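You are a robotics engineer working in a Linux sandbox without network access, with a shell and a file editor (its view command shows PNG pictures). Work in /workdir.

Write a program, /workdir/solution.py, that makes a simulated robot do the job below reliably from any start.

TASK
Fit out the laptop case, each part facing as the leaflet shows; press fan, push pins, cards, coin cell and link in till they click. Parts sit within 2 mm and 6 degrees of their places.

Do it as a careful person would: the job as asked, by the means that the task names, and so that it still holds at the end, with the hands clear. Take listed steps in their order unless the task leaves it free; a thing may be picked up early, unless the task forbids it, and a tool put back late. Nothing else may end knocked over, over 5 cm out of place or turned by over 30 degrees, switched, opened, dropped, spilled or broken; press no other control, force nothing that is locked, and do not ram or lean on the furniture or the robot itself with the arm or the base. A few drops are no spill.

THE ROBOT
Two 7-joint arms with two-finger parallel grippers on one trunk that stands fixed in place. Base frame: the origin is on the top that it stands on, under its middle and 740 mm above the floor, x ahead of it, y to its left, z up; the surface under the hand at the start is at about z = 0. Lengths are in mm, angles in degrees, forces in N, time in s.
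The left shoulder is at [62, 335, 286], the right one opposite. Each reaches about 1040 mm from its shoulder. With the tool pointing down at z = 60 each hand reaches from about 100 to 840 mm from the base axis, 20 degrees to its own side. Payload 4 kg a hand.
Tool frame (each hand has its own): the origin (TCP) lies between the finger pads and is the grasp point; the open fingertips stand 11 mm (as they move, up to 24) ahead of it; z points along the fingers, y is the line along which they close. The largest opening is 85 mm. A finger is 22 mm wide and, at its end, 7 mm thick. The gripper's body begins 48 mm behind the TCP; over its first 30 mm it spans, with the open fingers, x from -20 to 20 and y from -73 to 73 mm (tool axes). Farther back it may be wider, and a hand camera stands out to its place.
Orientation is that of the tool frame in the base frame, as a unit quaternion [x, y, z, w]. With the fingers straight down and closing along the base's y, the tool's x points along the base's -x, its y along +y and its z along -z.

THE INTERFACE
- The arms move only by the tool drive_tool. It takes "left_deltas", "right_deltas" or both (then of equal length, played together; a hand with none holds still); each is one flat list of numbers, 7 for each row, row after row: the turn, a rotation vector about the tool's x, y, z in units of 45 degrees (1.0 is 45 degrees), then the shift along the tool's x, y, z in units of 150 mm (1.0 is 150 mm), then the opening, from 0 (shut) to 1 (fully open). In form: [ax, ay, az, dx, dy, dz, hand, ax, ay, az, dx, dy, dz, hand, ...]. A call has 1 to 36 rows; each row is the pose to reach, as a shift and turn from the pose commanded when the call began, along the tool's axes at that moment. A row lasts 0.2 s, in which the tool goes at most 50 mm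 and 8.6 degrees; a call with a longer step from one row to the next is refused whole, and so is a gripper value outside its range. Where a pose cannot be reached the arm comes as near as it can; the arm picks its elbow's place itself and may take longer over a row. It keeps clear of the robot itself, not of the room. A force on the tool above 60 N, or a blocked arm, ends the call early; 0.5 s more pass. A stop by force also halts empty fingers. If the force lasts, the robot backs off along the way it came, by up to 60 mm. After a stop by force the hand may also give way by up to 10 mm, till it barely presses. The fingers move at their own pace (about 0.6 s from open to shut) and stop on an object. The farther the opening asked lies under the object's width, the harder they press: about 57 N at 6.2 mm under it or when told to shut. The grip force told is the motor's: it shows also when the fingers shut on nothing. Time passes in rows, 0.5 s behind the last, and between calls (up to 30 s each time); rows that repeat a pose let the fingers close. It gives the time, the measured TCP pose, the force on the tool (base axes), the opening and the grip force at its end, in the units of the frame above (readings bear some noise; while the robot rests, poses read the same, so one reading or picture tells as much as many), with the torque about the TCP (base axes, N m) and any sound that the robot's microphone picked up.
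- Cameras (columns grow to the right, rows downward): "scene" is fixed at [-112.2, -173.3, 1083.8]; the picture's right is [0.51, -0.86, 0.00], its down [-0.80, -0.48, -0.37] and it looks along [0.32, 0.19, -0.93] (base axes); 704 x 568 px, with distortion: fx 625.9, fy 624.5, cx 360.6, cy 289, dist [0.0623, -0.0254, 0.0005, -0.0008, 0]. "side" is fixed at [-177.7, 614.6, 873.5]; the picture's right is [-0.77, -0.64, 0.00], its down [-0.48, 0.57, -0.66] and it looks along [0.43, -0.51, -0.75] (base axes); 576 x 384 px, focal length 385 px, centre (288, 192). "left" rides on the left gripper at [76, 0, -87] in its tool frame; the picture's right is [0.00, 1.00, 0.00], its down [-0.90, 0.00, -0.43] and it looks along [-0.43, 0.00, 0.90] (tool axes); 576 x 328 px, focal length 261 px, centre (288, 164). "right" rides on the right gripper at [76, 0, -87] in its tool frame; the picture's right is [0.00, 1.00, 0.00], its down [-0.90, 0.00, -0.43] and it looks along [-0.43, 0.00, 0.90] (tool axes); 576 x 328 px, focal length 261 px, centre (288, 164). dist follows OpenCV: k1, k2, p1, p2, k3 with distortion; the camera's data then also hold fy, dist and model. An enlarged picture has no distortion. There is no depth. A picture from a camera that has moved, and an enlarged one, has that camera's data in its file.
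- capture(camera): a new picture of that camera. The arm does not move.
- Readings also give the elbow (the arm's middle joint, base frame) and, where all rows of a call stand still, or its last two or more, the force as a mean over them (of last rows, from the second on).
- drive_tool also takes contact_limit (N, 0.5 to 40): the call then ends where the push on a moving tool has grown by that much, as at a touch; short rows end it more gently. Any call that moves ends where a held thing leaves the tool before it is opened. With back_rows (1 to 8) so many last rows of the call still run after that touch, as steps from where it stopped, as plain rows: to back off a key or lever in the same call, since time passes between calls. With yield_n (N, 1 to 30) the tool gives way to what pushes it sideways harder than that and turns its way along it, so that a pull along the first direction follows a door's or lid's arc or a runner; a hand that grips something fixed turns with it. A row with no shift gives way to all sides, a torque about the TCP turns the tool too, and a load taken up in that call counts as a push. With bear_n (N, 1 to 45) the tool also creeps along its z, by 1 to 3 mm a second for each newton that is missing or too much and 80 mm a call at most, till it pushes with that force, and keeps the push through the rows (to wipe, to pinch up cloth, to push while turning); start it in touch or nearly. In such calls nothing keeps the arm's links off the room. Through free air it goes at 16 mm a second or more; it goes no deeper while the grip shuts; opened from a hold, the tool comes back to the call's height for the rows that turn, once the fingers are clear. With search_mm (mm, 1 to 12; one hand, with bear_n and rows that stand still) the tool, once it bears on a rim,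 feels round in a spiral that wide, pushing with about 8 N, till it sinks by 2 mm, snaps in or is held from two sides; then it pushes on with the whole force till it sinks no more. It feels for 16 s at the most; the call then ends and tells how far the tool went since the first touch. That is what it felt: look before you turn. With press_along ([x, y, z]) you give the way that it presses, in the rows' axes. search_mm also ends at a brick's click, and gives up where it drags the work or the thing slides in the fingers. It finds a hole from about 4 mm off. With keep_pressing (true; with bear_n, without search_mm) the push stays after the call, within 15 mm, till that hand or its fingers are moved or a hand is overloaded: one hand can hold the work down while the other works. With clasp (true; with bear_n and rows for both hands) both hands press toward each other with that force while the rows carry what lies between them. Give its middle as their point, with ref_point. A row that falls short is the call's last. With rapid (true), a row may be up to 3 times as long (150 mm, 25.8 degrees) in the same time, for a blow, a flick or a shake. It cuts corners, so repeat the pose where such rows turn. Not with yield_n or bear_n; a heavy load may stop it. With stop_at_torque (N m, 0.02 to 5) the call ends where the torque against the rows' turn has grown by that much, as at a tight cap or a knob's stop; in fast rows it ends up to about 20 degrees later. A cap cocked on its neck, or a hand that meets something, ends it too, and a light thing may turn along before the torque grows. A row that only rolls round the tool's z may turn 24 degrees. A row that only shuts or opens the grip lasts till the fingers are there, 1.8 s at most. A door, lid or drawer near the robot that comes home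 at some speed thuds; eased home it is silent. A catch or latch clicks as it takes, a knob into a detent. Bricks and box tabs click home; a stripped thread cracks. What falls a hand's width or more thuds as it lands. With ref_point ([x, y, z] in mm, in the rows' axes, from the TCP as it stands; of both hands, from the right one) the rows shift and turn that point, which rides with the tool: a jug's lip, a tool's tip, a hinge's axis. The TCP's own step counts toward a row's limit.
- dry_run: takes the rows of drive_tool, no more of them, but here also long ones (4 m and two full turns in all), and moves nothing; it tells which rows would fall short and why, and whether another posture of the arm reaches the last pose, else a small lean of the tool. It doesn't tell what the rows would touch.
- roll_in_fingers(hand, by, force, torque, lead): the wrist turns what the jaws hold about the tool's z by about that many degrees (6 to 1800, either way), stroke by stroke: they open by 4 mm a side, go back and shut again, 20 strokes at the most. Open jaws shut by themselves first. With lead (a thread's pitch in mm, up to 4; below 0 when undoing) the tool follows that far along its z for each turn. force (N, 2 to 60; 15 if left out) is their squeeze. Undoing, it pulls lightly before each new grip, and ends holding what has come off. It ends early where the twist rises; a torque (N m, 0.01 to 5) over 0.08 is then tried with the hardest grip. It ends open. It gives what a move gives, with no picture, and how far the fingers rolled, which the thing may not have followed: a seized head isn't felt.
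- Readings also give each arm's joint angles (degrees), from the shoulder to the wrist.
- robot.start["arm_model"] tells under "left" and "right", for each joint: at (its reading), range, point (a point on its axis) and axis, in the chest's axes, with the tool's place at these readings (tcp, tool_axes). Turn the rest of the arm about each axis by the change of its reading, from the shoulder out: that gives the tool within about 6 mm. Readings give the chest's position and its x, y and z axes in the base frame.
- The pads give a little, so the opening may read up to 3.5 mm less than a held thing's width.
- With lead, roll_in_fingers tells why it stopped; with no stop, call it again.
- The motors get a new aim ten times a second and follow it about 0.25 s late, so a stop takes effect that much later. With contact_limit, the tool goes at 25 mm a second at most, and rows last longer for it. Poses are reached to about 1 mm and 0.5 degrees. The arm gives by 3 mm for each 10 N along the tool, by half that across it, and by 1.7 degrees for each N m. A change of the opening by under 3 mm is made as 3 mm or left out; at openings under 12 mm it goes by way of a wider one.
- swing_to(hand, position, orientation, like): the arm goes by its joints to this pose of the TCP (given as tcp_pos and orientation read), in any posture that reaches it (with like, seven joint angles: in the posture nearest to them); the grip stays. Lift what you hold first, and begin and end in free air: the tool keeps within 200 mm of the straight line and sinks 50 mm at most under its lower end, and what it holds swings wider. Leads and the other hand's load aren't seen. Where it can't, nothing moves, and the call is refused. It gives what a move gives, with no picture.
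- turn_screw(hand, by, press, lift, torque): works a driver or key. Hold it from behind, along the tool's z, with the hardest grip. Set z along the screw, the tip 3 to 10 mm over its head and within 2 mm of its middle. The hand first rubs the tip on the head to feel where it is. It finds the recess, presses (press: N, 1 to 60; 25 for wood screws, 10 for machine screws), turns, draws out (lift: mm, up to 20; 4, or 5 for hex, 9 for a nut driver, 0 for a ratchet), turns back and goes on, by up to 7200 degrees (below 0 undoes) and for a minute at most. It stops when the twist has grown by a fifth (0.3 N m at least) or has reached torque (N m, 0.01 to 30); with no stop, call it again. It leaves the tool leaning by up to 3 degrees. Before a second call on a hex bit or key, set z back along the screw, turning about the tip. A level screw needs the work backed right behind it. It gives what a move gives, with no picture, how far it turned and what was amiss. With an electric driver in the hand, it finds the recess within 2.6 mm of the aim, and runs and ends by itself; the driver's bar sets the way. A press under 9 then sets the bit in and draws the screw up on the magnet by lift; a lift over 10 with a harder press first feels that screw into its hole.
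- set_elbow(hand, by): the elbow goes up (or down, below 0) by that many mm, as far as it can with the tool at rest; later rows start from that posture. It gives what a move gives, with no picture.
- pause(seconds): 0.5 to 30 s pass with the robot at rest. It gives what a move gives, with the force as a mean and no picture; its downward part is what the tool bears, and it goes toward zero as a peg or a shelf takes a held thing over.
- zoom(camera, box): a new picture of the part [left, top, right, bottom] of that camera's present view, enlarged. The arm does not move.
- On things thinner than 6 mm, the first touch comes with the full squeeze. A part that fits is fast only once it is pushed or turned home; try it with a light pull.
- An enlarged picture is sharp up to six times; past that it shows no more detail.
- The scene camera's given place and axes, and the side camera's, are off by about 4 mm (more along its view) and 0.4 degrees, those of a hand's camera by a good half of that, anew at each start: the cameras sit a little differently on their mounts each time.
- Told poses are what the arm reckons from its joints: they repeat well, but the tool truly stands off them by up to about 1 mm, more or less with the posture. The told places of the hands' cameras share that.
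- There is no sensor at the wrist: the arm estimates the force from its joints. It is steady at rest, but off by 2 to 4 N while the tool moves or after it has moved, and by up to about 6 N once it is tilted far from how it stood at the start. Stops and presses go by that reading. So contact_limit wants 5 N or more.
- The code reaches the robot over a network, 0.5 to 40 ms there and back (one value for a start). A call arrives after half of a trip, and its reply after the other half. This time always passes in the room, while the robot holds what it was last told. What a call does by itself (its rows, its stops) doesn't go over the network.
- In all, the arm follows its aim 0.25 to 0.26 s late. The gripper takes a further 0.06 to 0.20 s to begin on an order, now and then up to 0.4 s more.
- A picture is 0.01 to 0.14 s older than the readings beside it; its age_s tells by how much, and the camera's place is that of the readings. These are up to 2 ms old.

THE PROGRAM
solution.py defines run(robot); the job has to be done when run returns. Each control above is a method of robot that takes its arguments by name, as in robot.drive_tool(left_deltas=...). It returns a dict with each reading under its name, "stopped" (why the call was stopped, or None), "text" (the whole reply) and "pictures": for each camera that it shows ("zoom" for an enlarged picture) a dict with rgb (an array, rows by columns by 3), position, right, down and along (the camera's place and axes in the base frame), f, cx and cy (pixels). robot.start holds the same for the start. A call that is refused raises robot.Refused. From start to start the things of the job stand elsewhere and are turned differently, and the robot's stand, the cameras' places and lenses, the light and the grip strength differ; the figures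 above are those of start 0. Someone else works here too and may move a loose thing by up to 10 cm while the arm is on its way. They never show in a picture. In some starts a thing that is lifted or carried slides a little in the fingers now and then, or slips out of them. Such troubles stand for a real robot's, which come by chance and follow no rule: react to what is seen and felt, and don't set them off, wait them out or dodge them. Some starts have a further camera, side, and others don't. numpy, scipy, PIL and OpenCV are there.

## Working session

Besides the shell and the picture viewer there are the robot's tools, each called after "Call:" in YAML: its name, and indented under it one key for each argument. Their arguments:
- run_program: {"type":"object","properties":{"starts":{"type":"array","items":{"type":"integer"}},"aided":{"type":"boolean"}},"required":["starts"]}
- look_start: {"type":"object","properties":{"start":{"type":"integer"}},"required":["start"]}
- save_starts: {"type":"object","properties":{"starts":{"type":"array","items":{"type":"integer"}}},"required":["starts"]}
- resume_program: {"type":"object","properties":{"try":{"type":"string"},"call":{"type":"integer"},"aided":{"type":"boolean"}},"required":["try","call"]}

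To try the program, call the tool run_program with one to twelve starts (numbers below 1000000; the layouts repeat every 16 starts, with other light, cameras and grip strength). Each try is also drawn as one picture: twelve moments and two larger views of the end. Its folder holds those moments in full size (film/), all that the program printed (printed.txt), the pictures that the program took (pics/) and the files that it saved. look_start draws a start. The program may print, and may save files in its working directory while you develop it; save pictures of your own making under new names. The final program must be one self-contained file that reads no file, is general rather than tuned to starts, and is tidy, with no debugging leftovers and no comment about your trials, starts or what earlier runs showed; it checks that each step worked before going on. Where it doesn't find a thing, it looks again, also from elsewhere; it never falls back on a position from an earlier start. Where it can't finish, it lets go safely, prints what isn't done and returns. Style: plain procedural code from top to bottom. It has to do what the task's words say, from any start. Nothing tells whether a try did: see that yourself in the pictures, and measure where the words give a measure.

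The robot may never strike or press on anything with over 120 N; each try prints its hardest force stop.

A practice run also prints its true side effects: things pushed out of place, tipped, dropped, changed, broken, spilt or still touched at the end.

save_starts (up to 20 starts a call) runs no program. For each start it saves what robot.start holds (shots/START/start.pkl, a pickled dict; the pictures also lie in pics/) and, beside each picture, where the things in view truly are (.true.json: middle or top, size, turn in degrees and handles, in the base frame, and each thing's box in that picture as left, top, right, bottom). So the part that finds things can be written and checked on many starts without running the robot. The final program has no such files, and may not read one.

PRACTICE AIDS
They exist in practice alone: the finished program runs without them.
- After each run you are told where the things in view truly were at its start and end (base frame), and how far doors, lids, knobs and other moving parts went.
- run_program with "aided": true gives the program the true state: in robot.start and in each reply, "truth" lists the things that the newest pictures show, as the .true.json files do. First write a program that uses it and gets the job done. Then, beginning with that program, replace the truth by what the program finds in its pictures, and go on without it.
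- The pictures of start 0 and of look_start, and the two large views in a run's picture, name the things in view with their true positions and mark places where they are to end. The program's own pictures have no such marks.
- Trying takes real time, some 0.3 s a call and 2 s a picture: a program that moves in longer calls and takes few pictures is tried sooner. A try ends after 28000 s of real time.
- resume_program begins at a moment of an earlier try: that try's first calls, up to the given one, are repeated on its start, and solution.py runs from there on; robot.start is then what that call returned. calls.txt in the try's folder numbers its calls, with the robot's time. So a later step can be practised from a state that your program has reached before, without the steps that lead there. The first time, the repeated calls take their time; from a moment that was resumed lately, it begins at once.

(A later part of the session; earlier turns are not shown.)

View /tmp/m0.png

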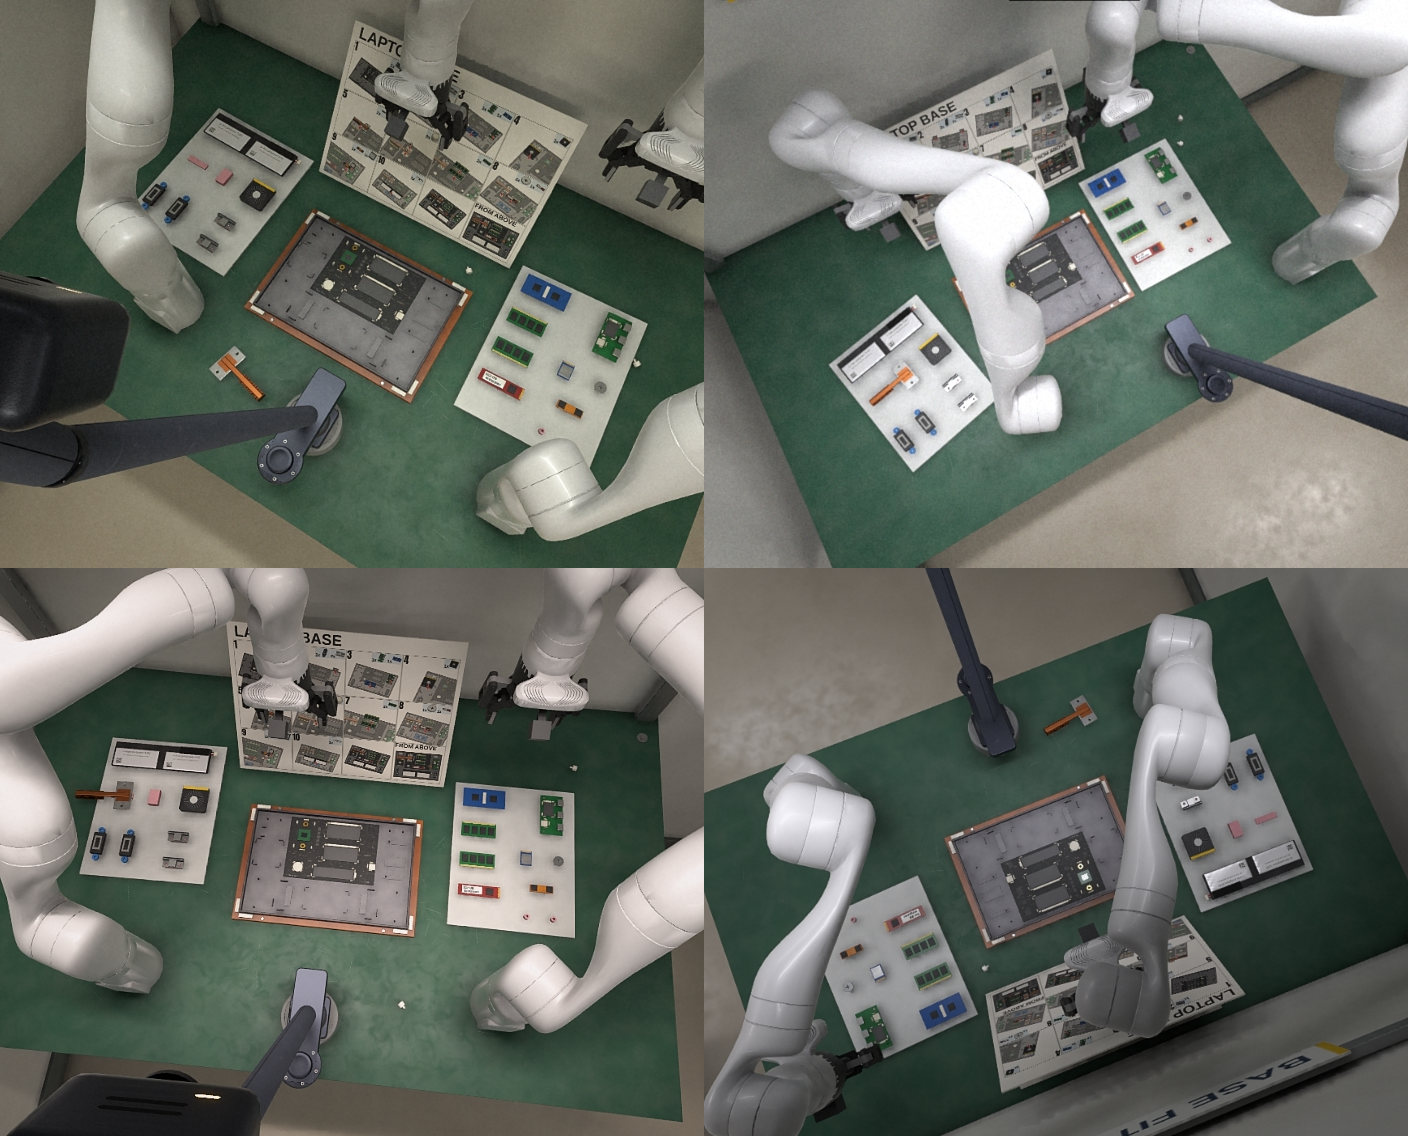

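View /tmp/m1.png

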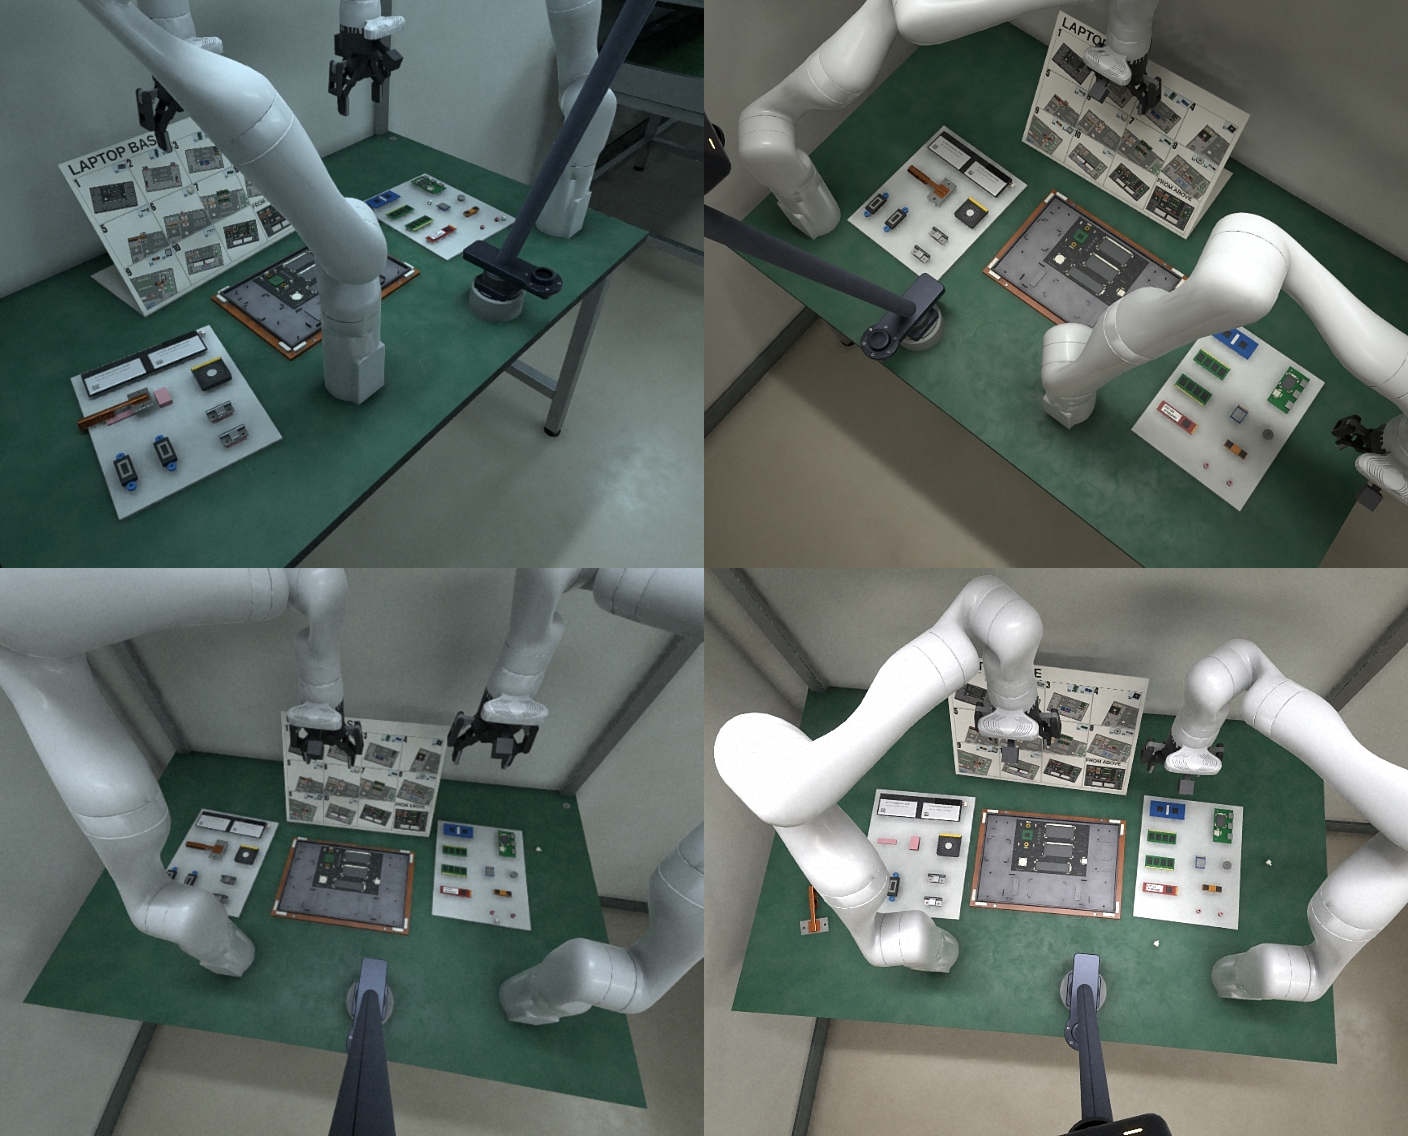

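View /tmp/m2.png

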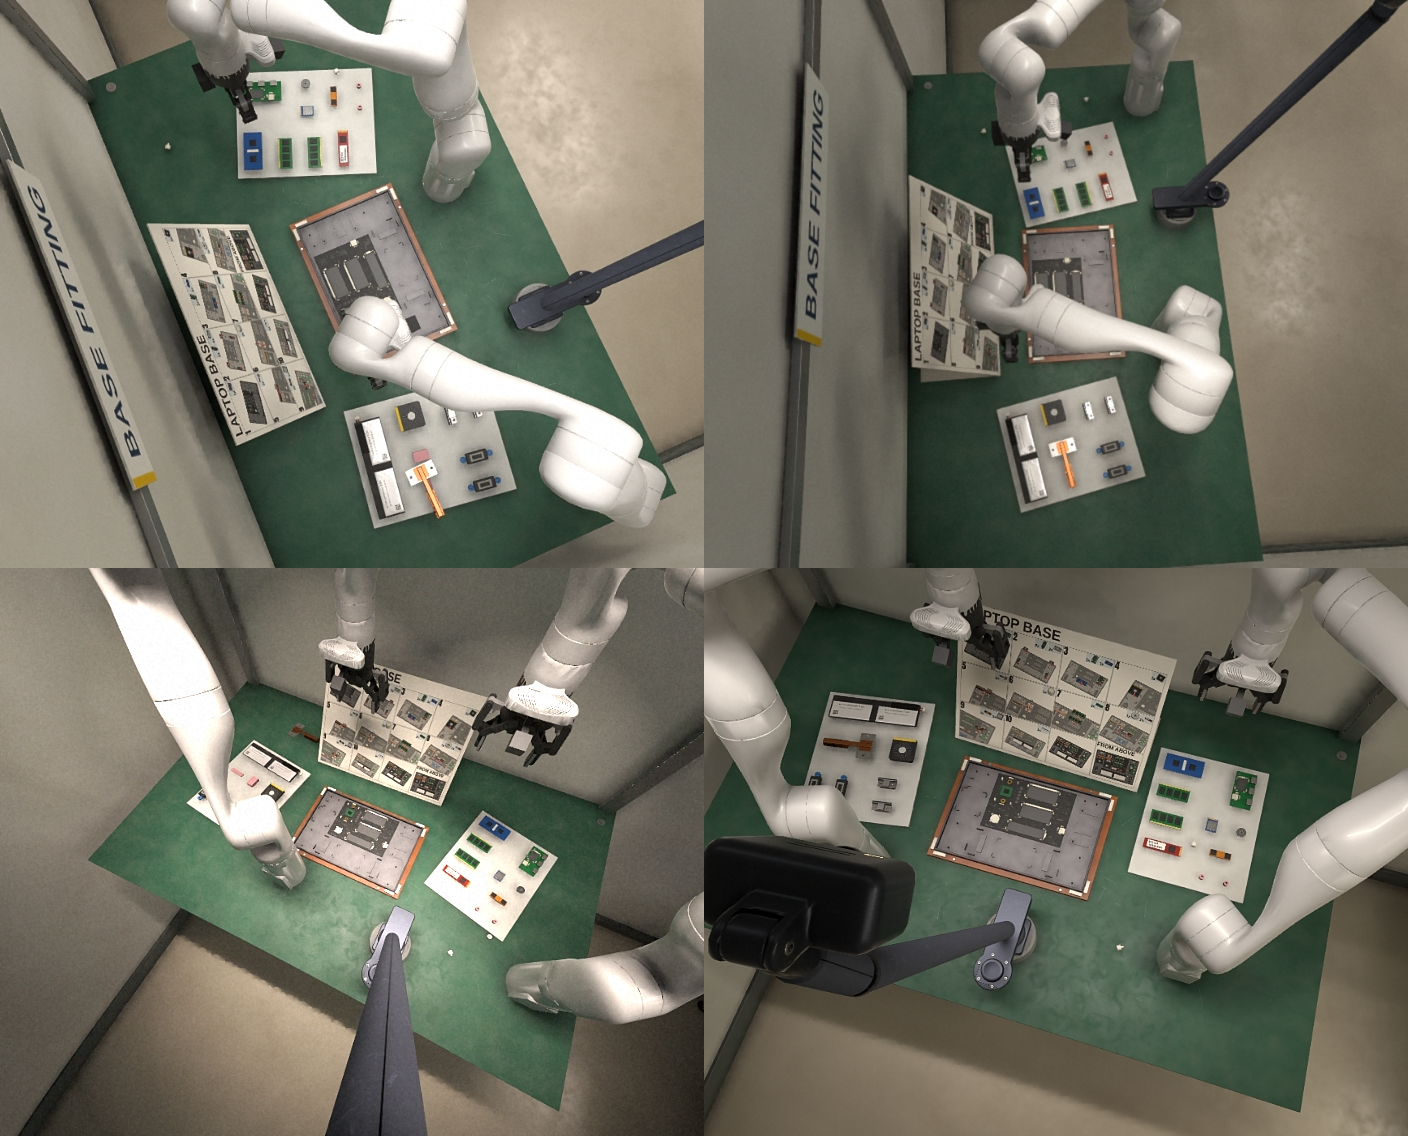

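View /tmp/m3.png

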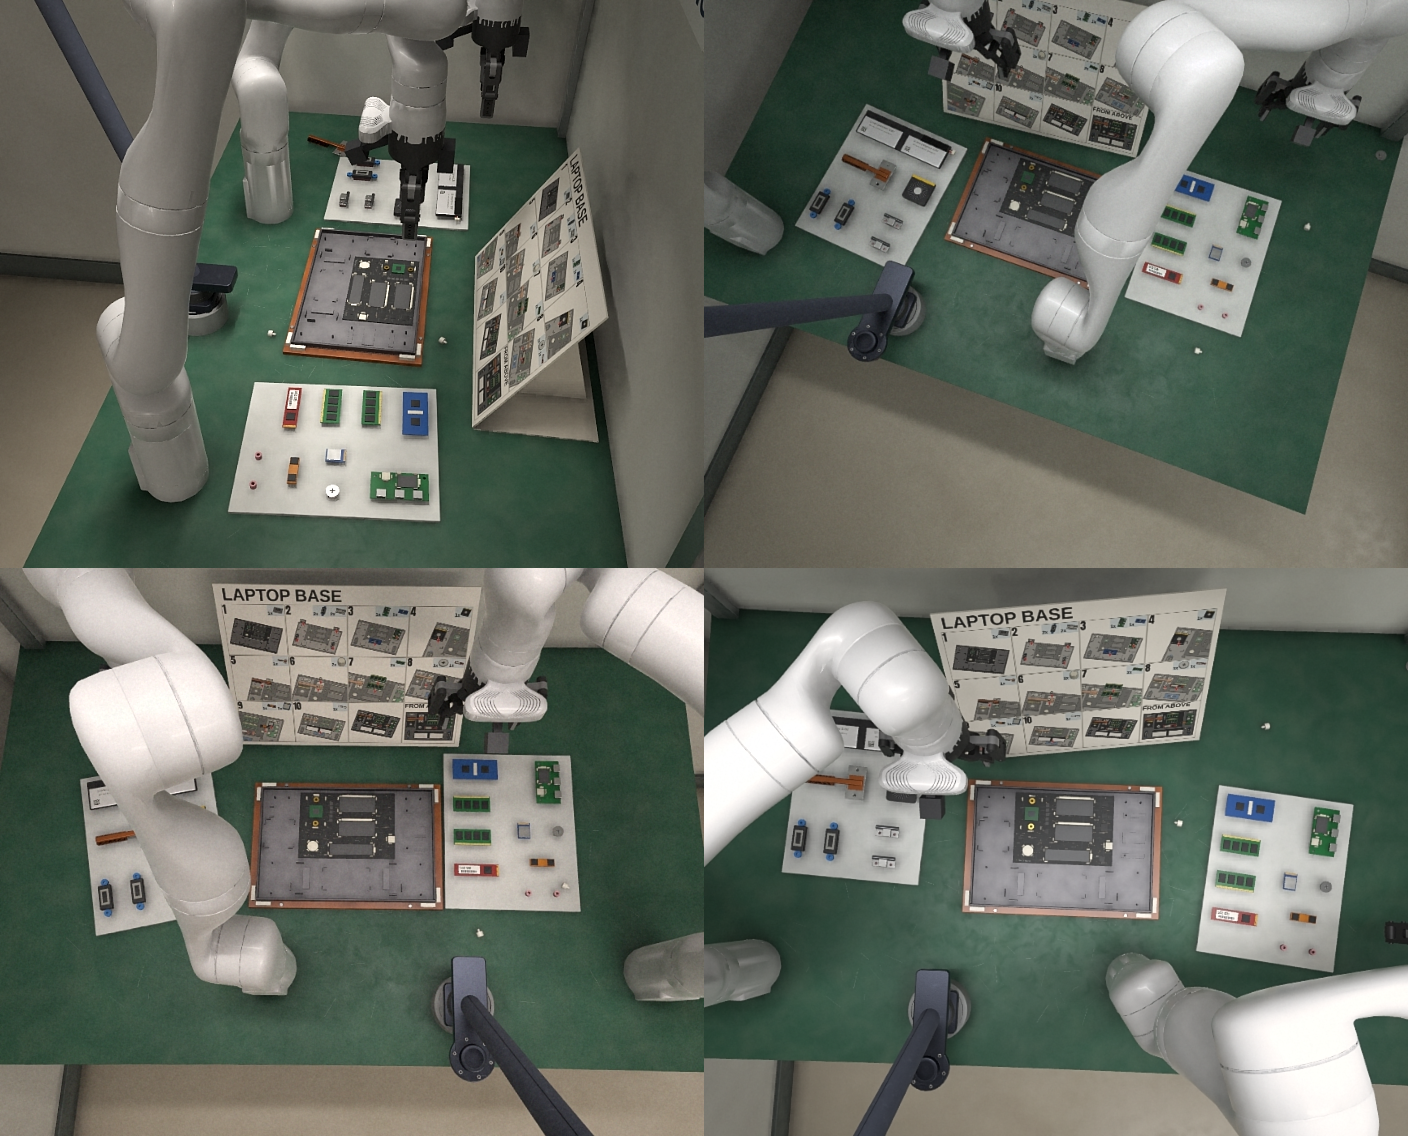

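```bash
cd /workdir; cat > /tmp/lst.py <<'E'
import json,glob,sys,pickle
for s in range(16):
    seen={}
    for f in glob.glob(f'shots/{s}/pics/*.true.json'):
        for t in json.load(open(f))['things']:
            seen[(t['name'],tuple(t['centre']))]=t
    d=pickle.load(open(f'shots/{s}/start.pkl','rb'))
    print('--',s,d['left_tcp_pos'],d['right_tcp_pos'],d['pictures']['scene']['position'], d['chest position'])
    for k in sorted(seen):
        t=seen[k]
        if s<2 or t['name'] in('push pin','copper heat sink') or t['tilt'] or 'link' in t['name'] or 'case' in t['name']: print('  ',t['name'],t['centre'],t['size'],t['yaw'],t['tilt'],t['foot_top_z'])
E
python3 /tmp/lst.py
```

```text
-- 0 [455.0, 68.1, 247.4] [474.4, -265.8, 324.2] [-112.2 -173.3 1083.8] [-0.1, -0.1, 285.8]
   blue touchpad board [419.0, -238.0, 15.0] [84.0, 40.0, 3.0] -88.0 0 [13.0, 16.0]
   coin cell [304.0, -390.0, 15.0] [20.0, 20.0, 3.0] -88.0 0 [13.0, 16.0]
   cooling fan [319.0, 329.0, 18.0] [52.0, 52.0, 9.0] -92.0 0 [13.0, 22.0]
   copper heat sink [6.0, 153.0, 6.0] [108.0, 60.0, 12.0] 76.0 6 [-6.0, 18.0]
   green memory module [285.0, -234.0, 15.0] [68.0, 30.0, 4.0] 92.0 0 [13.0, 17.0]
   green memory module [349.0, -232.0, 15.0] [68.0, 30.0, 4.0] -88.0 0 [13.0, 17.0]
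   green port board [400.0, -373.0, 17.0] [44.0, 84.0, 7.0] -88.0 0 [13.0, 20.0]
   laptop speaker [216.0, 445.0, 18.0] [22.0, 68.0, 9.0] -92.0 0 [13.0, 22.0]
   laptop speaker [218.0, 501.0, 18.0] [22.0, 68.0, 9.0] -92.0 0 [13.0, 22.0]
   lid hinge [186.0, 352.0, 18.0] [40.0, 19.0, 9.0] -92.0 0 [13.0, 22.0]
   lid hinge [240.0, 350.0, 18.0] [40.0, 19.0, 9.0] -92.0 0 [13.0, 22.0]
   long battery pack [410.0, 402.0, 16.0] [208.0, 54.0, 6.0] -92.0 0 [13.0, 19.0]
   push pin [380.0, -427.0, 6.0] [11.0, 11.0, 14.0] -64.0 100 [-2.0, 14.0]
   push pin [391.0, -96.0, 6.0] [11.0, 11.0, 14.0] 44.0 90 [0.0, 11.0]
   radio card [302.0, -328.0, 15.0] [22.0, 30.0, 4.0] -88.0 0 [13.0, 17.0]
   red storage card [224.0, -242.0, 15.0] [80.0, 22.0, 4.0] -88.0 0 [13.0, 17.0]
-- 1 [502.0, 399.4, 242.1] [458.7, -35.0, 257.0] [  34.3  287.7 1198.3] [0.1, -0.1, 285.7]
   blue touchpad board [432.0, -53.0, 15.0] [84.0, 40.0, 3.0] -90.0 0 [13.0, 16.0]
   coin cell [312.0, -200.0, 15.0] [20.0, 20.0, 3.0] -90.0 0 [13.0, 16.0]
   cooling fan [275.0, 474.0, 18.0] [52.0, 52.0, 9.0] -78.0 0 [13.0, 22.0]
   copper heat sink [250.0, 592.0, 16.0] [108.0, 60.0, 12.0] -78.0 0 [10.0, 23.0]
   green memory module [299.0, -44.0, 15.0] [68.0, 30.0, 4.0] 90.0 0 [13.0, 17.0]
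   green memory module [363.0, -44.0, 15.0] [68.0, 30.0, 4.0] -90.0 0 [13.0, 17.0]
   green port board [408.0, -187.0, 17.0] [44.0, 84.0, 7.0] -90.0 0 [13.0, 20.0]
   laptop speaker [134.0, 616.0, 18.0] [22.0, 68.0, 9.0] -78.0 0 [13.0, 22.0]
   laptop speaker [146.0, 561.0, 18.0] [22.0, 68.0, 9.0] -78.0 0 [13.0, 22.0]
   lid hinge [139.0, 464.0, 18.0] [40.0, 19.0, 9.0] -78.0 0 [13.0, 22.0]
   lid hinge [192.0, 475.0, 18.0] [40.0, 19.0, 9.0] -78.0 0 [13.0, 22.0]
   long battery pack [345.0, 567.0, 16.0] [208.0, 54.0, 6.0] -78.0 0 [13.0, 19.0]
   push pin [437.0, -259.0, 6.0] [11.0, 11.0, 14.0] 41.0 90 [0.0, 11.0]
   push pin [494.0, -294.0, 6.0] [11.0, 11.0, 14.0] -26.0 90 [0.0, 11.0]
   radio card [312.0, -138.0, 15.0] [22.0, 30.0, 4.0] -90.0 0 [13.0, 17.0]
   red storage card [237.0, -49.0, 15.0] [80.0, 22.0, 4.0] -90.0 0 [13.0, 17.0]
-- 2 [454.4, 69.1, 268.5] [459.2, -291.1, 321.6] [ -69.8  -98.4 1153.5] [0.1, 0.1, 285.6]
   copper heat sink [390.0, 467.0, 12.0] [108.0, 60.0, 12.0] -85.0 2 [4.0, 20.0]
   push pin [39.0, -162.0, 6.0] [11.0, 11.0, 14.0] -133.0 90 [0.0, 11.0]
   push pin [553.0, -472.0, 6.0] [11.0, 11.0, 14.0] 79.0 90 [0.0, 11.0]
-- 3 [543.3, 6.2, 344.4] [502.0, -408.7, 336.9] [ 476.5  -36.4 1519.7] [-0.0, -0.1, 286.0]
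   copper heat sink [30.0, 149.0, 6.0] [108.0, 60.0, 12.0] 99.0 6 [-6.0, 18.0]
   orange link connector [310.0, -419.0, 16.0] [44.0, 14.0, 6.0] -87.0 0 [13.0, 19.0]
   push pin [438.0, -189.0, 6.0] [11.0, 11.0, 14.0] 107.0 90 [0.0, 11.0]
-- 4 [427.6, 335.6, 319.9] [376.1, -14.4, 292.8] [-428.5  797.   747.7] [0.2, -0.1, 285.8]
   copper heat sink [270.0, 637.0, 15.0] [108.0, 60.0, 12.0] -105.0 17 [-1.0, 30.0]
   push pin [156.0, -256.0, 12.0] [11.0, 11.0, 14.0] 54.0 90 [6.0, 17.0]
   push pin [322.0, -194.0, 12.0] [11.0, 11.0, 14.0] 116.0 90 [6.0, 17.0]
-- 5 [535.6, -93.8, 241.6] [206.9, -781.6, 257.5] [-223.1 -534.6 1430.2] [0.0, -0.0, 285.9]
   copper heat sink [256.0, 193.0, 16.0] [108.0, 60.0, 12.0] -92.0 0 [10.0, 23.0]
   push pin [490.0, -386.0, 6.0] [11.0, 11.0, 14.0] 110.0 90 [0.0, 11.0]
   push pin [532.0, -433.0, 6.0] [11.0, 11.0, 14.0] 109.0 90 [0.0, 11.0]
-- 6 [433.5, 152.8, 292.5] [432.8, -155.7, 335.4] [-93.2  10.2 808.5] [-0.0, -0.1, 285.7]
   copper heat sink [330.0, 504.0, 16.0] [108.0, 60.0, 12.0] -94.0 0 [10.0, 23.0]
   push pin [231.0, -288.0, 12.0] [11.0, 11.0, 14.0] -165.0 90 [6.0, 17.0]
   push pin [464.0, -415.0, 6.0] [11.0, 11.0, 14.0] -111.0 90 [0.0, 11.0]
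-- 7 [431.5, 159.6, 335.3] [438.4, -139.1, 247.7] [  -8.    47.2 1189. ] [-0.2, 0.2, 285.9]
   copper heat sink [129.0, 622.0, 6.0] [108.0, 60.0, 12.0] -166.0 6 [-6.0, 18.0]
   push pin [119.0, -160.0, 6.0] [11.0, 11.0, 14.0] -30.0 90 [0.0, 11.0]
   push pin [329.0, -414.0, 6.0] [11.0, 11.0, 14.0] -141.0 90 [0.0, 11.0]
-- 8 [372.1, -54.2, 250.1] [393.5, -554.9, 299.7] [ 412.7   13.8 1518.3] [-0.2, -0.2, 285.9]
   copper heat sink [357.0, 247.0, 16.0] [108.0, 60.0, 12.0] -89.0 10 [0.0, 32.0]
   push pin [174.0, -648.0, 12.0] [11.0, 11.0, 14.0] 98.0 90 [6.0, 17.0]
   push pin [576.0, -640.0, 6.0] [11.0, 11.0, 14.0] -122.0 90 [0.0, 11.0]
-- 9 [422.2, 342.4, 299.5] [376.1, -4.0, 351.6] [ 336.6  576.4 1481.9] [-0.0, 0.0, 285.7]
   copper heat sink [327.0, 614.0, 16.0] [108.0, 60.0, 12.0] -78.0 0 [10.0, 23.0]
   orange link connector [214.0, -191.0, 16.0] [44.0, 14.0, 6.0] -79.0 0 [13.0, 19.0]
   push pin [494.0, -264.0, 6.0] [11.0, 11.0, 14.0] 19.0 90 [0.0, 11.0]
-- 10 [449.9, 305.2, 263.5] [373.8, -43.0, 340.1] [-107.9   25.3  800. ] [-0.1, 0.0, 285.9]
   copper heat sink [507.0, 533.0, 6.0] [108.0, 60.0, 12.0] 81.0 6 [-6.0, 18.0]
   orange link connector [230.0, -211.0, 16.0] [44.0, 14.0, 6.0] -104.0 0 [13.0, 19.0]
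   push pin [129.0, -221.0, 7.0] [11.0, 11.0, 14.0] 133.0 180 [0.0, 14.0]
-- 11 [419.4, 189.0, 283.8] [471.4, -271.2, 270.3] [-165.2 -160.6 1168. ] [-0.1, 0.0, 285.8]
   copper heat sink [303.0, 472.0, 16.0] [108.0, 60.0, 12.0] -81.0 0 [10.0, 23.0]
   push pin [43.0, -212.0, 6.0] [11.0, 11.0, 14.0] -59.0 90 [0.0, 11.0]
   push pin [296.0, -302.0, 12.0] [11.0, 11.0, 14.0] 6.0 90 [6.0, 17.0]
-- 12 [476.7, 259.6, 328.7] [374.2, -46.6, 301.3] [ 411.6 -941.3  964.8] [-0.1, 0.1, 285.7]
   copper heat sink [142.0, 599.0, 6.0] [108.0, 60.0, 12.0] -17.0 6 [-6.0, 18.0]
   push pin [139.0, -32.0, 6.0] [11.0, 11.0, 14.0] -9.0 90 [0.0, 11.0]
   push pin [439.0, -13.0, 6.0] [11.0, 11.0, 14.0] -32.0 90 [0.0, 11.0]
-- 13 [369.9, -70.9, 351.2] [491.9, -569.4, 259.1] [ -82.4 -379.9 1164.4] [-0.2, 0.1, 285.7]
   copper heat sink [253.0, 177.0, 16.0] [108.0, 60.0, 12.0] -95.0 0 [10.0, 23.0]
   push pin [121.0, -580.0, 6.0] [11.0, 11.0, 14.0] -86.0 90 [0.0, 11.0]
   push pin [439.0, -713.0, 6.0] [11.0, 11.0, 14.0] -7.0 90 [0.0, 11.0]
-- 14 [432.2, 467.8, 248.7] [375.8, 13.5, 325.9] [ -29.7  171.6 1115.3] [0.0, 0.0, 285.7]
   copper heat sink [296.0, 598.0, 16.0] [108.0, 60.0, 12.0] -78.0 0 [10.0, 23.0]
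   orange link connector [252.0, -153.0, 16.0] [44.0, 14.0, 6.0] -91.0 0 [13.0, 19.0]
   push pin [125.0, -37.0, 6.0] [11.0, 11.0, 14.0] 20.0 90 [0.0, 11.0]
   push pin [210.0, -193.0, 12.0] [11.0, 11.0, 14.0] -117.0 90 [6.0, 17.0]
-- 15 [372.2, -53.5, 331.9] [168.9, -662.5, 337.7] [ 182.9 -208.2 1158.8] [0.0, -0.0, 285.9]
   copper heat sink [390.0, 208.0, 16.0] [108.0, 60.0, 12.0] -93.0 0 [10.0, 23.0]
   push pin [340.0, -404.0, 6.0] [11.0, 11.0, 14.0] 81.0 90 [0.0, 11.0]
   push pin [520.0, -555.0, 6.0] [11.0, 11.0, 14.0] 103.0 90 [0.0, 11.0]
```

```bash
mkdir -p /workdir/dev; cd /workdir; cat > dev/base.py <<'E'
import numpy as np, cv2, pickle
from scipy.spatial.transform import Rotation as Rot
DOWN = np.array([[-1.,0,0],[0,1,0],[0,0,-1]])
def rz(a): return Rot.from_euler('z',a,degrees=True).as_matrix()
def ry(a): return Rot.from_euler('y',a,degrees=True).as_matrix()
def rx(a): return Rot.from_euler('x',a,degrees=True).as_matrix()
S={}
def init(robot):
    S['robot']=robot; S['r']=robot.start; S['grip']={'left':1.0,'right':1.0}
def pose(h):
    r=S['r']; return np.array(r[h+'_tcp_pos'],float), Rot.from_quat(r[h+'_orientation']).as_matrix()
def move(h,p,R,grip=None,step=40,astep=7.5,hold=0,**kw):
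    if grip is not None: S['grip'][h]=grip
    while True:
        p0,R0=pose(h)
        d=R0.T@(np.array(p,float)-p0); rv=Rot.from_matrix(R0.T@R).as_rotvec(degrees=True)
        n=max(1,int(np.ceil(max(np.linalg.norm(d)/step,np.linalg.norm(rv)/astep))))
        rows=[]
        for i in list(range(1,n+1))+[n]*hold:
            rows.append(list(rv*i/n/45)+list(d*i/n/150)+[S['grip'][h]])
        r=S['robot'].drive_tool(**{h+'_deltas':[float(x) for q in rows[:36] for x in q]},**kw)
        S['r']=r
        if len(rows)<=36 or r['stopped']: return r
def zoom(cam,box):
    return S['robot'].zoom(camera=cam,box=[float(b) for b in box])['pictures']['zoom']
def cap(cam):
    return S['robot'].capture(camera=cam)['pictures'][cam]
def proj(pic,P):
    d=np.asarray(P,float)-pic['position']
    z=d@pic['along']
    return np.stack([pic['cx']+pic['f']*(d@pic['right'])/z,pic['cy']+pic['f']*(d@pic['down'])/z],-1)
def save(name,pic):
    cv2.imwrite(name+'.png',pic['rgb'][...,::-1])
E
cat > dev/e1.py <<'E'
def run(robot):
    init(robot)
    r=move('left',[420,68,260],ry(-20)@DOWN)
    print(r['text']); print(r.keys(), r['pictures'].keys())
    p=cap('left')
    for i in range(3):
        for j in range(3):
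            z=zoom('left',[96+j*128,i*100,96+j*128+150,i*100+120])
            print({k:(v.shape if k=='rgb' else v) for k,v in z.items()})
    r=move('left',[300,400,350],DOWN)
    print(r['text'])
    z=zoom('scene',[310,10,600,280])
    print({k:(v.shape if k=='rgb' else v) for k,v in z.items()})
    z=zoom('scene',[240,200,480,410])
    z=zoom('scene',[450,260,660,450])
    z=zoom('scene',[130,100,320,280])
E
cat dev/base.py dev/e1.py > solution.py
```

```text
(no output)
```

Call:
run_program:
  starts: [0]
  aided: true

```text
start 0: the program ran to its end; ended at 5 s after 16 calls; force stops 0; side effects: none; picture: runs/002_start0/film.png
truly, at the start (base frame, mm): blue touchpad board middle [419.0, -238.0, 15.0], turned -88.0 degrees; long battery pack middle [410.0, 402.0, 16.0], turned -92.0 degrees; laptop speaker middle [218.0, 501.0, 18.0], turned -92.0 degrees; lid hinge middle [240.0, 350.0, 18.0], turned -92.0 degrees; laptop speaker middle [216.0, 445.0, 18.0], turned -92.0 degrees; lid hinge middle [186.0, 352.0, 18.0], turned -92.0 degrees; copper heat sink middle [6.0, 153.0, 6.0], turned 76.0 degrees; green port board middle [400.0, -373.0, 17.0], turned -88.0 degrees; cooling fan middle [319.0, 329.0, 18.0], turned -92.0 degrees; push pin middle [391.0, -96.0, 6.0], turned 44.0 degrees; push pin middle [380.0, -427.0, 6.0], turned -64.0 degrees; green memory module middle [349.0, -232.0, 15.0], turned -88.0 degrees; green memory module middle [285.0, -234.0, 15.0], turned 92.0 degrees; red storage card middle [224.0, -242.0, 15.0], turned -88.0 degrees; coin cell middle [304.0, -390.0, 15.0], turned -88.0 degrees; radio card middle [302.0, -328.0, 15.0], turned -88.0 degrees
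truly, at the end (base frame, mm): blue touchpad board middle [419.0, -238.0, 15.0], turned -88.0 degrees; long battery pack middle [410.0, 402.0, 16.0], turned -92.0 degrees; laptop speaker middle [218.0, 501.0, 18.0], turned -92.0 degrees; lid hinge middle [240.0, 350.0, 18.0], turned -92.0 degrees; laptop speaker middle [216.0, 445.0, 18.0], turned -92.0 degrees; lid hinge middle [186.0, 352.0, 18.0], turned -92.0 degrees; copper heat sink middle [6.0, 153.0, 6.0], turned 76.0 degrees; green port board middle [400.0, -373.0, 17.0], turned -88.0 degrees; cooling fan middle [319.0, 329.0, 18.0], turned -92.0 degrees; push pin middle [391.0, -96.0, 6.0], turned 44.0 degrees; push pin middle [380.0, -427.0, 6.0], turned -64.0 degrees; green memory module middle [349.0, -232.0, 15.0], turned -88.0 degrees; green memory module middle [285.0, -234.0, 15.0], turned 92.0 degrees; red storage card middle [224.0, -242.0, 15.0], turned -88.0 degrees; coin cell middle [304.0, -390.0, 15.0], turned -88.0 degrees; radio card middle [302.0, -328.0, 15.0], turned -88.0 degrees
n': array([ 0.6994, -0.0017,  0.7147]), 'along': array([ 7.147e-01, -2.000e-04, -6.994e-01]), 'f': 714.5, 'cx': 607.8, 'cy': 174.9, 'age_s': 0.045, 'rgb': (328, 576, 3)}
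{'position': array([319.1,  68.5, 315. ]), 'right': array([0.0013, 1.    , 0.0011]), 'down': array([ 0.6994, -0.0016,  0.7147]), 'along': array([ 7.147e-01, -2.000e-04, -6.994e-01]), 'f': 714.5, 'cx': 257.9, 'cy': 174.9, 'age_s': 0.042, 'rgb': (328, 576, 3)}
{'position': array([319.1,  68.5, 315. ]), 'right': array([0.0012, 1.    , 0.001 ]), 'down': array([ 0.6994, -0.0016,  0.7147]), 'along': array([ 7.147e-01, -2.000e-04, -6.994e-01]), 'f': 714.5, 'cx': -91.9, 'cy': 174.9, 'age_s': 0.048, 'rgb': (328, 576, 3)}
{'position': array([319.1,  68.5, 315. ]), 'right': array([0.0012, 1.    , 0.001 ]), 'down': array([ 0.6995, -0.0016,  0.7147]), 'along': array([ 7.147e-01, -2.000e-04, -6.995e-01]), 'f': 714.5, 'cx': 607.8, 'cy': -98.4, 'age_s': 0.045, 'rgb': (328, 576, 3)}
{'position': array([319.1,  68.5, 315. ]), 'right': array([0.0012, 1.    , 0.001 ]), 'down': array([ 0.6995, -0.0016,  0.7146]), 'along': array([ 7.146e-01, -2.000e-04, -6.995e-01]), 'f': 714.5, 'cx': 257.9, 'cy': -98.4, 'age_s': 0.042, 'rgb': (328, 576, 3)}
{'position': array([319.2,  68.5, 315. ]), 'right': array([0.0012, 1.    , 0.001 ]), 'down': array([ 0.6995, -0.0015,  0.7146]), 'along': array([ 7.146e-01, -2.000e-04, -6.995e-01]), 'f': 714.5, 'cx': -91.9, 'cy': -98.4, 'age_s': 0.028, 'rgb': (328, 576, 3)}
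clock: 4.7
left_tcp_pos: [300.1, 400.4, 349.9]
left_orientation: [-0.001, 1.0, 0.0, 0.0]
left_contact_force: [0.1, -1.3, 0.0]
left_wrist_torque: [0.32, 0.04, -0.12]
left_opening: 85.1
left_gripper_force: 0.0
left_joint angles: [51.7, -18.0, 49.7, 107.4, 13.7, 84.6, 175.1]
left_elbow: [-12.0, 433.0, 688.1]
right_tcp_pos: [474.3, -265.8, 324.3]
right_orientation: [0.001, 1.0, 0.0, 0.001]
right_contact_force: [-0.4, 0.0, 0.4]
right_wrist_torque: [-0.08, -0.1, -0.02]
right_opening: 85.1
right_gripper_force: 0.0
right_joint angles: [-36.1, 33.2, -77.0, 84.0, 32.3, 87.9, 140.2]
right_elbow: [236.1, -471.1, 641.1]
left joints allow a turn about the tool's z of: [60.0, -360.0]
chest position: [-0.1, -0.1, 285.8]
chest axes: [[1.0, 0.0, 0.0], [0.0, 1.0, 0.0], [0.0, 0.0, 1.0]]
{'position': array([-112.2, -173.3, 1083.8]), 'right': array([ 0.5121, -0.8589,  0.    ]), 'down': array([-0.7968, -0.4751, -0.3732]), 'along': array([ 0.3206,  0.1911, -0.9277]), 'f': 1332.0, 'cx': 152.9, 'cy': 588.6, 'age_s': 0.096, 'rgb': (570, 704, 3)}
```

```bash
cd /workdir; ls -R runs/002_start0; head -50 runs/002_start0/printed.txt; cat runs/002_start0/calls.txt
```

```text
runs/002_start0:
calls.txt
film
film.png
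pics
printed.txt
solution.py

runs/002_start0/film:
00_0s.png
01_0s.png
02_0s.png
03_0s.png
04_0s.png
05_0s.png
06_5s.png
07_5s.png
08_5s.png
09_5s.png
10_5s.png
11_5s.png

runs/002_start0/pics:
000_left.json
000_left.png
000_right.json
000_right.png
000_scene.json
000_scene.png
000_side.json
000_side.png
002_left.json
002_left.png
003_zoom.json
003_zoom.png
004_zoom.json
004_zoom.png
005_zoom.json
005_zoom.png
006_zoom.json
006_zoom.png
007_zoom.json
007_zoom.png
008_zoom.json
008_zoom.png
009_zoom.json
009_zoom.png
010_zoom.json
010_zoom.png
011_zoom.json
011_zoom.png
013_zoom.json
013_zoom.png
014_zoom.json
014_zoom.png
015_zoom.json
015_zoom.png
016_zoom.json
016_zoom.png
clock: 1.4
left_tcp_pos: [419.6, 68.1, 260.0]
left_orientation: [0.001, 0.985, 0.0, 0.175]
left_contact_force: [0.8, 0.9, -0.5]
left_wrist_torque: [-0.11, 0.29, -0.07]
left_opening: 85.1
left_gripper_force: 0.1
left_joint angles: [29.4, 13.0, -20.0, 105.6, 25.3, 51.1, 117.6]
left_elbow: [142.9, 290.0, 696.2]
right_tcp_pos: [474.3, -265.7, 324.1]
right_orientation: [0.001, 1.0, 0.0, 0.001]
right_contact_force: [-0.3, 0.0, 0.2]
right_wrist_torque: [-0.06, -0.09, -0.03]
right_opening: 85.1
right_gripper_force: 0.0
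right_joint angles: [-36.1, 33.2, -77.0, 84.0, 32.3, 88.0, 140.2]
right_elbow: [236.1, -471.1, 641.1]
left joints allow a turn about the tool's z of: [60.0, -310.0]
chest position: [-0.1, -0.1, 285.8]
chest axes: [[1.0, 0.0, 0.0], [0.0, 1.0, 0.0], [0.0, 0.0, 1.0]]
dict_keys(['stopped', 'text', 'clock', 'left_tcp_pos', 'left_orientation', 'left_contact_force', 'left_wrist_torque', 'left_opening', 'left_gripper_force', 'left_joint angles', 'left_elbow', 'right_tcp_pos', 'right_orientation', 'right_contact_force', 'right_wrist_torque', 'right_opening', 'right_gripper_force', 'right_joint angles', 'right_elbow', "left joints allow a turn about the tool's z of", 'chest position', 'chest axes', 'truth', 'pictures']) dict_keys([])
{'position': array([319. ,  68.5, 315.1]), 'right': array([0.0012, 1.    , 0.001 ]), 'down': array([ 0.6991, -0.0015,  0.715 ]), 'along': array([ 7.150e-01, -3.000e-04, -6.991e-01]), 'f': 714.5, 'cx': 607.8, 'cy': 448.3, 'age_s': 0.055, 'rgb': (328, 576, 3)}
{'position': array([319. ,  68.5, 315. ]), 'right': array([0.0013, 1.    , 0.001 ]), 'down': array([ 0.6992, -0.0016,  0.7149]), 'along': array([ 7.149e-01, -2.000e-04, -6.992e-01]), 'f': 714.5, 'cx': 257.9, 'cy': 448.3, 'age_s': 0.051, 'rgb': (328, 576, 3)}
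{'position': array([319. ,  68.5, 315. ]), 'right': array([0.0013, 1.    , 0.0011]), 'down': array([ 0.6993, -0.0017,  0.7148]), 'along': array([ 7.148e-01, -2.000e-04, -6.993e-01]), 'f': 714.5, 'cx': -91.9, 'cy': 448.3, 'age_s': 0.048, 'rgb': (328, 576, 3)}
{'position': array([319. ,  68.5, 315. ]), 'right': array([0.0013, 1.    , 0.0011]), 'down': array([ 0.6994, -0.0017,  0.7147]), 'along': array([ 7.147e-01, -2.000e-04, -6.994e-01]), 'f': 714.5, 'cx': 607.8, 'cy': 174.9, 'age_s': 0.045, 'rgb': (328, 576, 3)}
{'position': array([319.1,  68.5, 315. ]), 'right': array([0.0013, 1.    , 0.0011]), 'down': array([ 0.6994, -0.0016,  0.7147]), 'along': array([ 7.147e-01, -2.000e-04, -6.994e-01]), 'f': 714.5, 'cx': 257.9, 'cy': 174.9, 'age_s': 0.042, 'rgb': (328, 576, 3)}
{'position': array([319.1,  68.5, 315. ]), 'right': array([0.0012, 1.    , 0.001 ]), 'down': array([ 0.6994, -0.0016,  0.7147]), 'along': array([ 7.147e-01, -2.000e-04, -6.994e-01]), 'f': 714.5, 'cx': -91.9, 'cy': 174.9, 'age_s': 0.048, 'rgb': (328, 576, 3)}
{'position': array([319.1,  68.5, 315. ]), 'right': array([0.0012, 1.    , 0.001 ]), 'down': array([ 0.6995, -0.0016,  0.7147]), 'along': array([ 7.147e-01, -2.000e-04, -6.995e-01]), 'f': 714.5, 'cx': 607.8, 'cy': -98.4, 'age_s': 0.045, 'rgb': (328, 576, 3)}
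{'position': array([319.1,  68.5, 315. ]), 'right': array([0.0012, 1.    , 0.001 ]), 'down': array([ 0.6995, -0.0016,  0.7146]), 'along': array([ 7.146e-01, -2.000e-04, -6.995e-01]), 'f': 714.5, 'cx': 257.9, 'cy': -98.4, 'age_s': 0.042, 'rgb': (328, 576, 3)}
{'position': array([319.2,  68.5, 315. ]), 'right': array([0.0012, 1.    , 0.001 ]), 'down': array([ 0.6995, -0.0015,  0.7146]), 'along': array([ 7.146e-01, -2.000e-04, -6.995e-01]), 'f': 714.5, 'cx': -91.9, 'cy': -98.4, 'age_s': 0.028, 'rgb': (328, 576, 3)}
clock: 4.7
left_tcp_pos: [300.1, 400.4, 349.9]
left_orientation: [-0.001, 1.0, 0.0, 0.0]
left_contact_force: [0.1, -1.3, 0.0]
left_wrist_torque: [0.32, 0.04, -0.12]
left_opening: 85.1
left_gripper_force: 0.0
left_joint angles: [51.7, -18.0, 49.7, 107.4, 13.7, 84.6, 175.1]
left_elbow: [-12.0, 433.0, 688.1]
right_tcp_pos: [474.3, -265.8, 324.3]
right_orientation: [0.001, 1.0, 0.0, 0.001]
right_contact_force: [-0.4, 0.0, 0.4]
right_wrist_torque: [-0.08, -0.1, -0.02]
right_opening: 85.1
right_gripper_force: 0.0
right_joint angles: [-36.1, 33.2, -77.0, 84.0, 32.3, 87.9, 140.2]
right_elbow: [236.1, -471.1, 641.1]
left joints allow a turn about the tool's z of: [60.0, -360.0]
chest position: [-0.1, -0.1, 285.8]
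chest axes: [[1.0, 0.0, 0.0], [0.0, 1.0, 0.0], [0.0, 0.0, 1.0]]
1 1.4 s drive_tool
2 1.4 s capture
3 1.5 s zoom
4 1.5 s zoom
5 1.5 s zoom
6 1.6 s zoom
7 1.6 s zoom
8 1.6 s zoom
9 1.6 s zoom
10 1.7 s zoom
11 1.7 s zoom
12 4.7 s drive_tool
13 4.7 s zoom
14 4.7 s zoom
15 4.8 s zoom
16 4.8 s zoom
```

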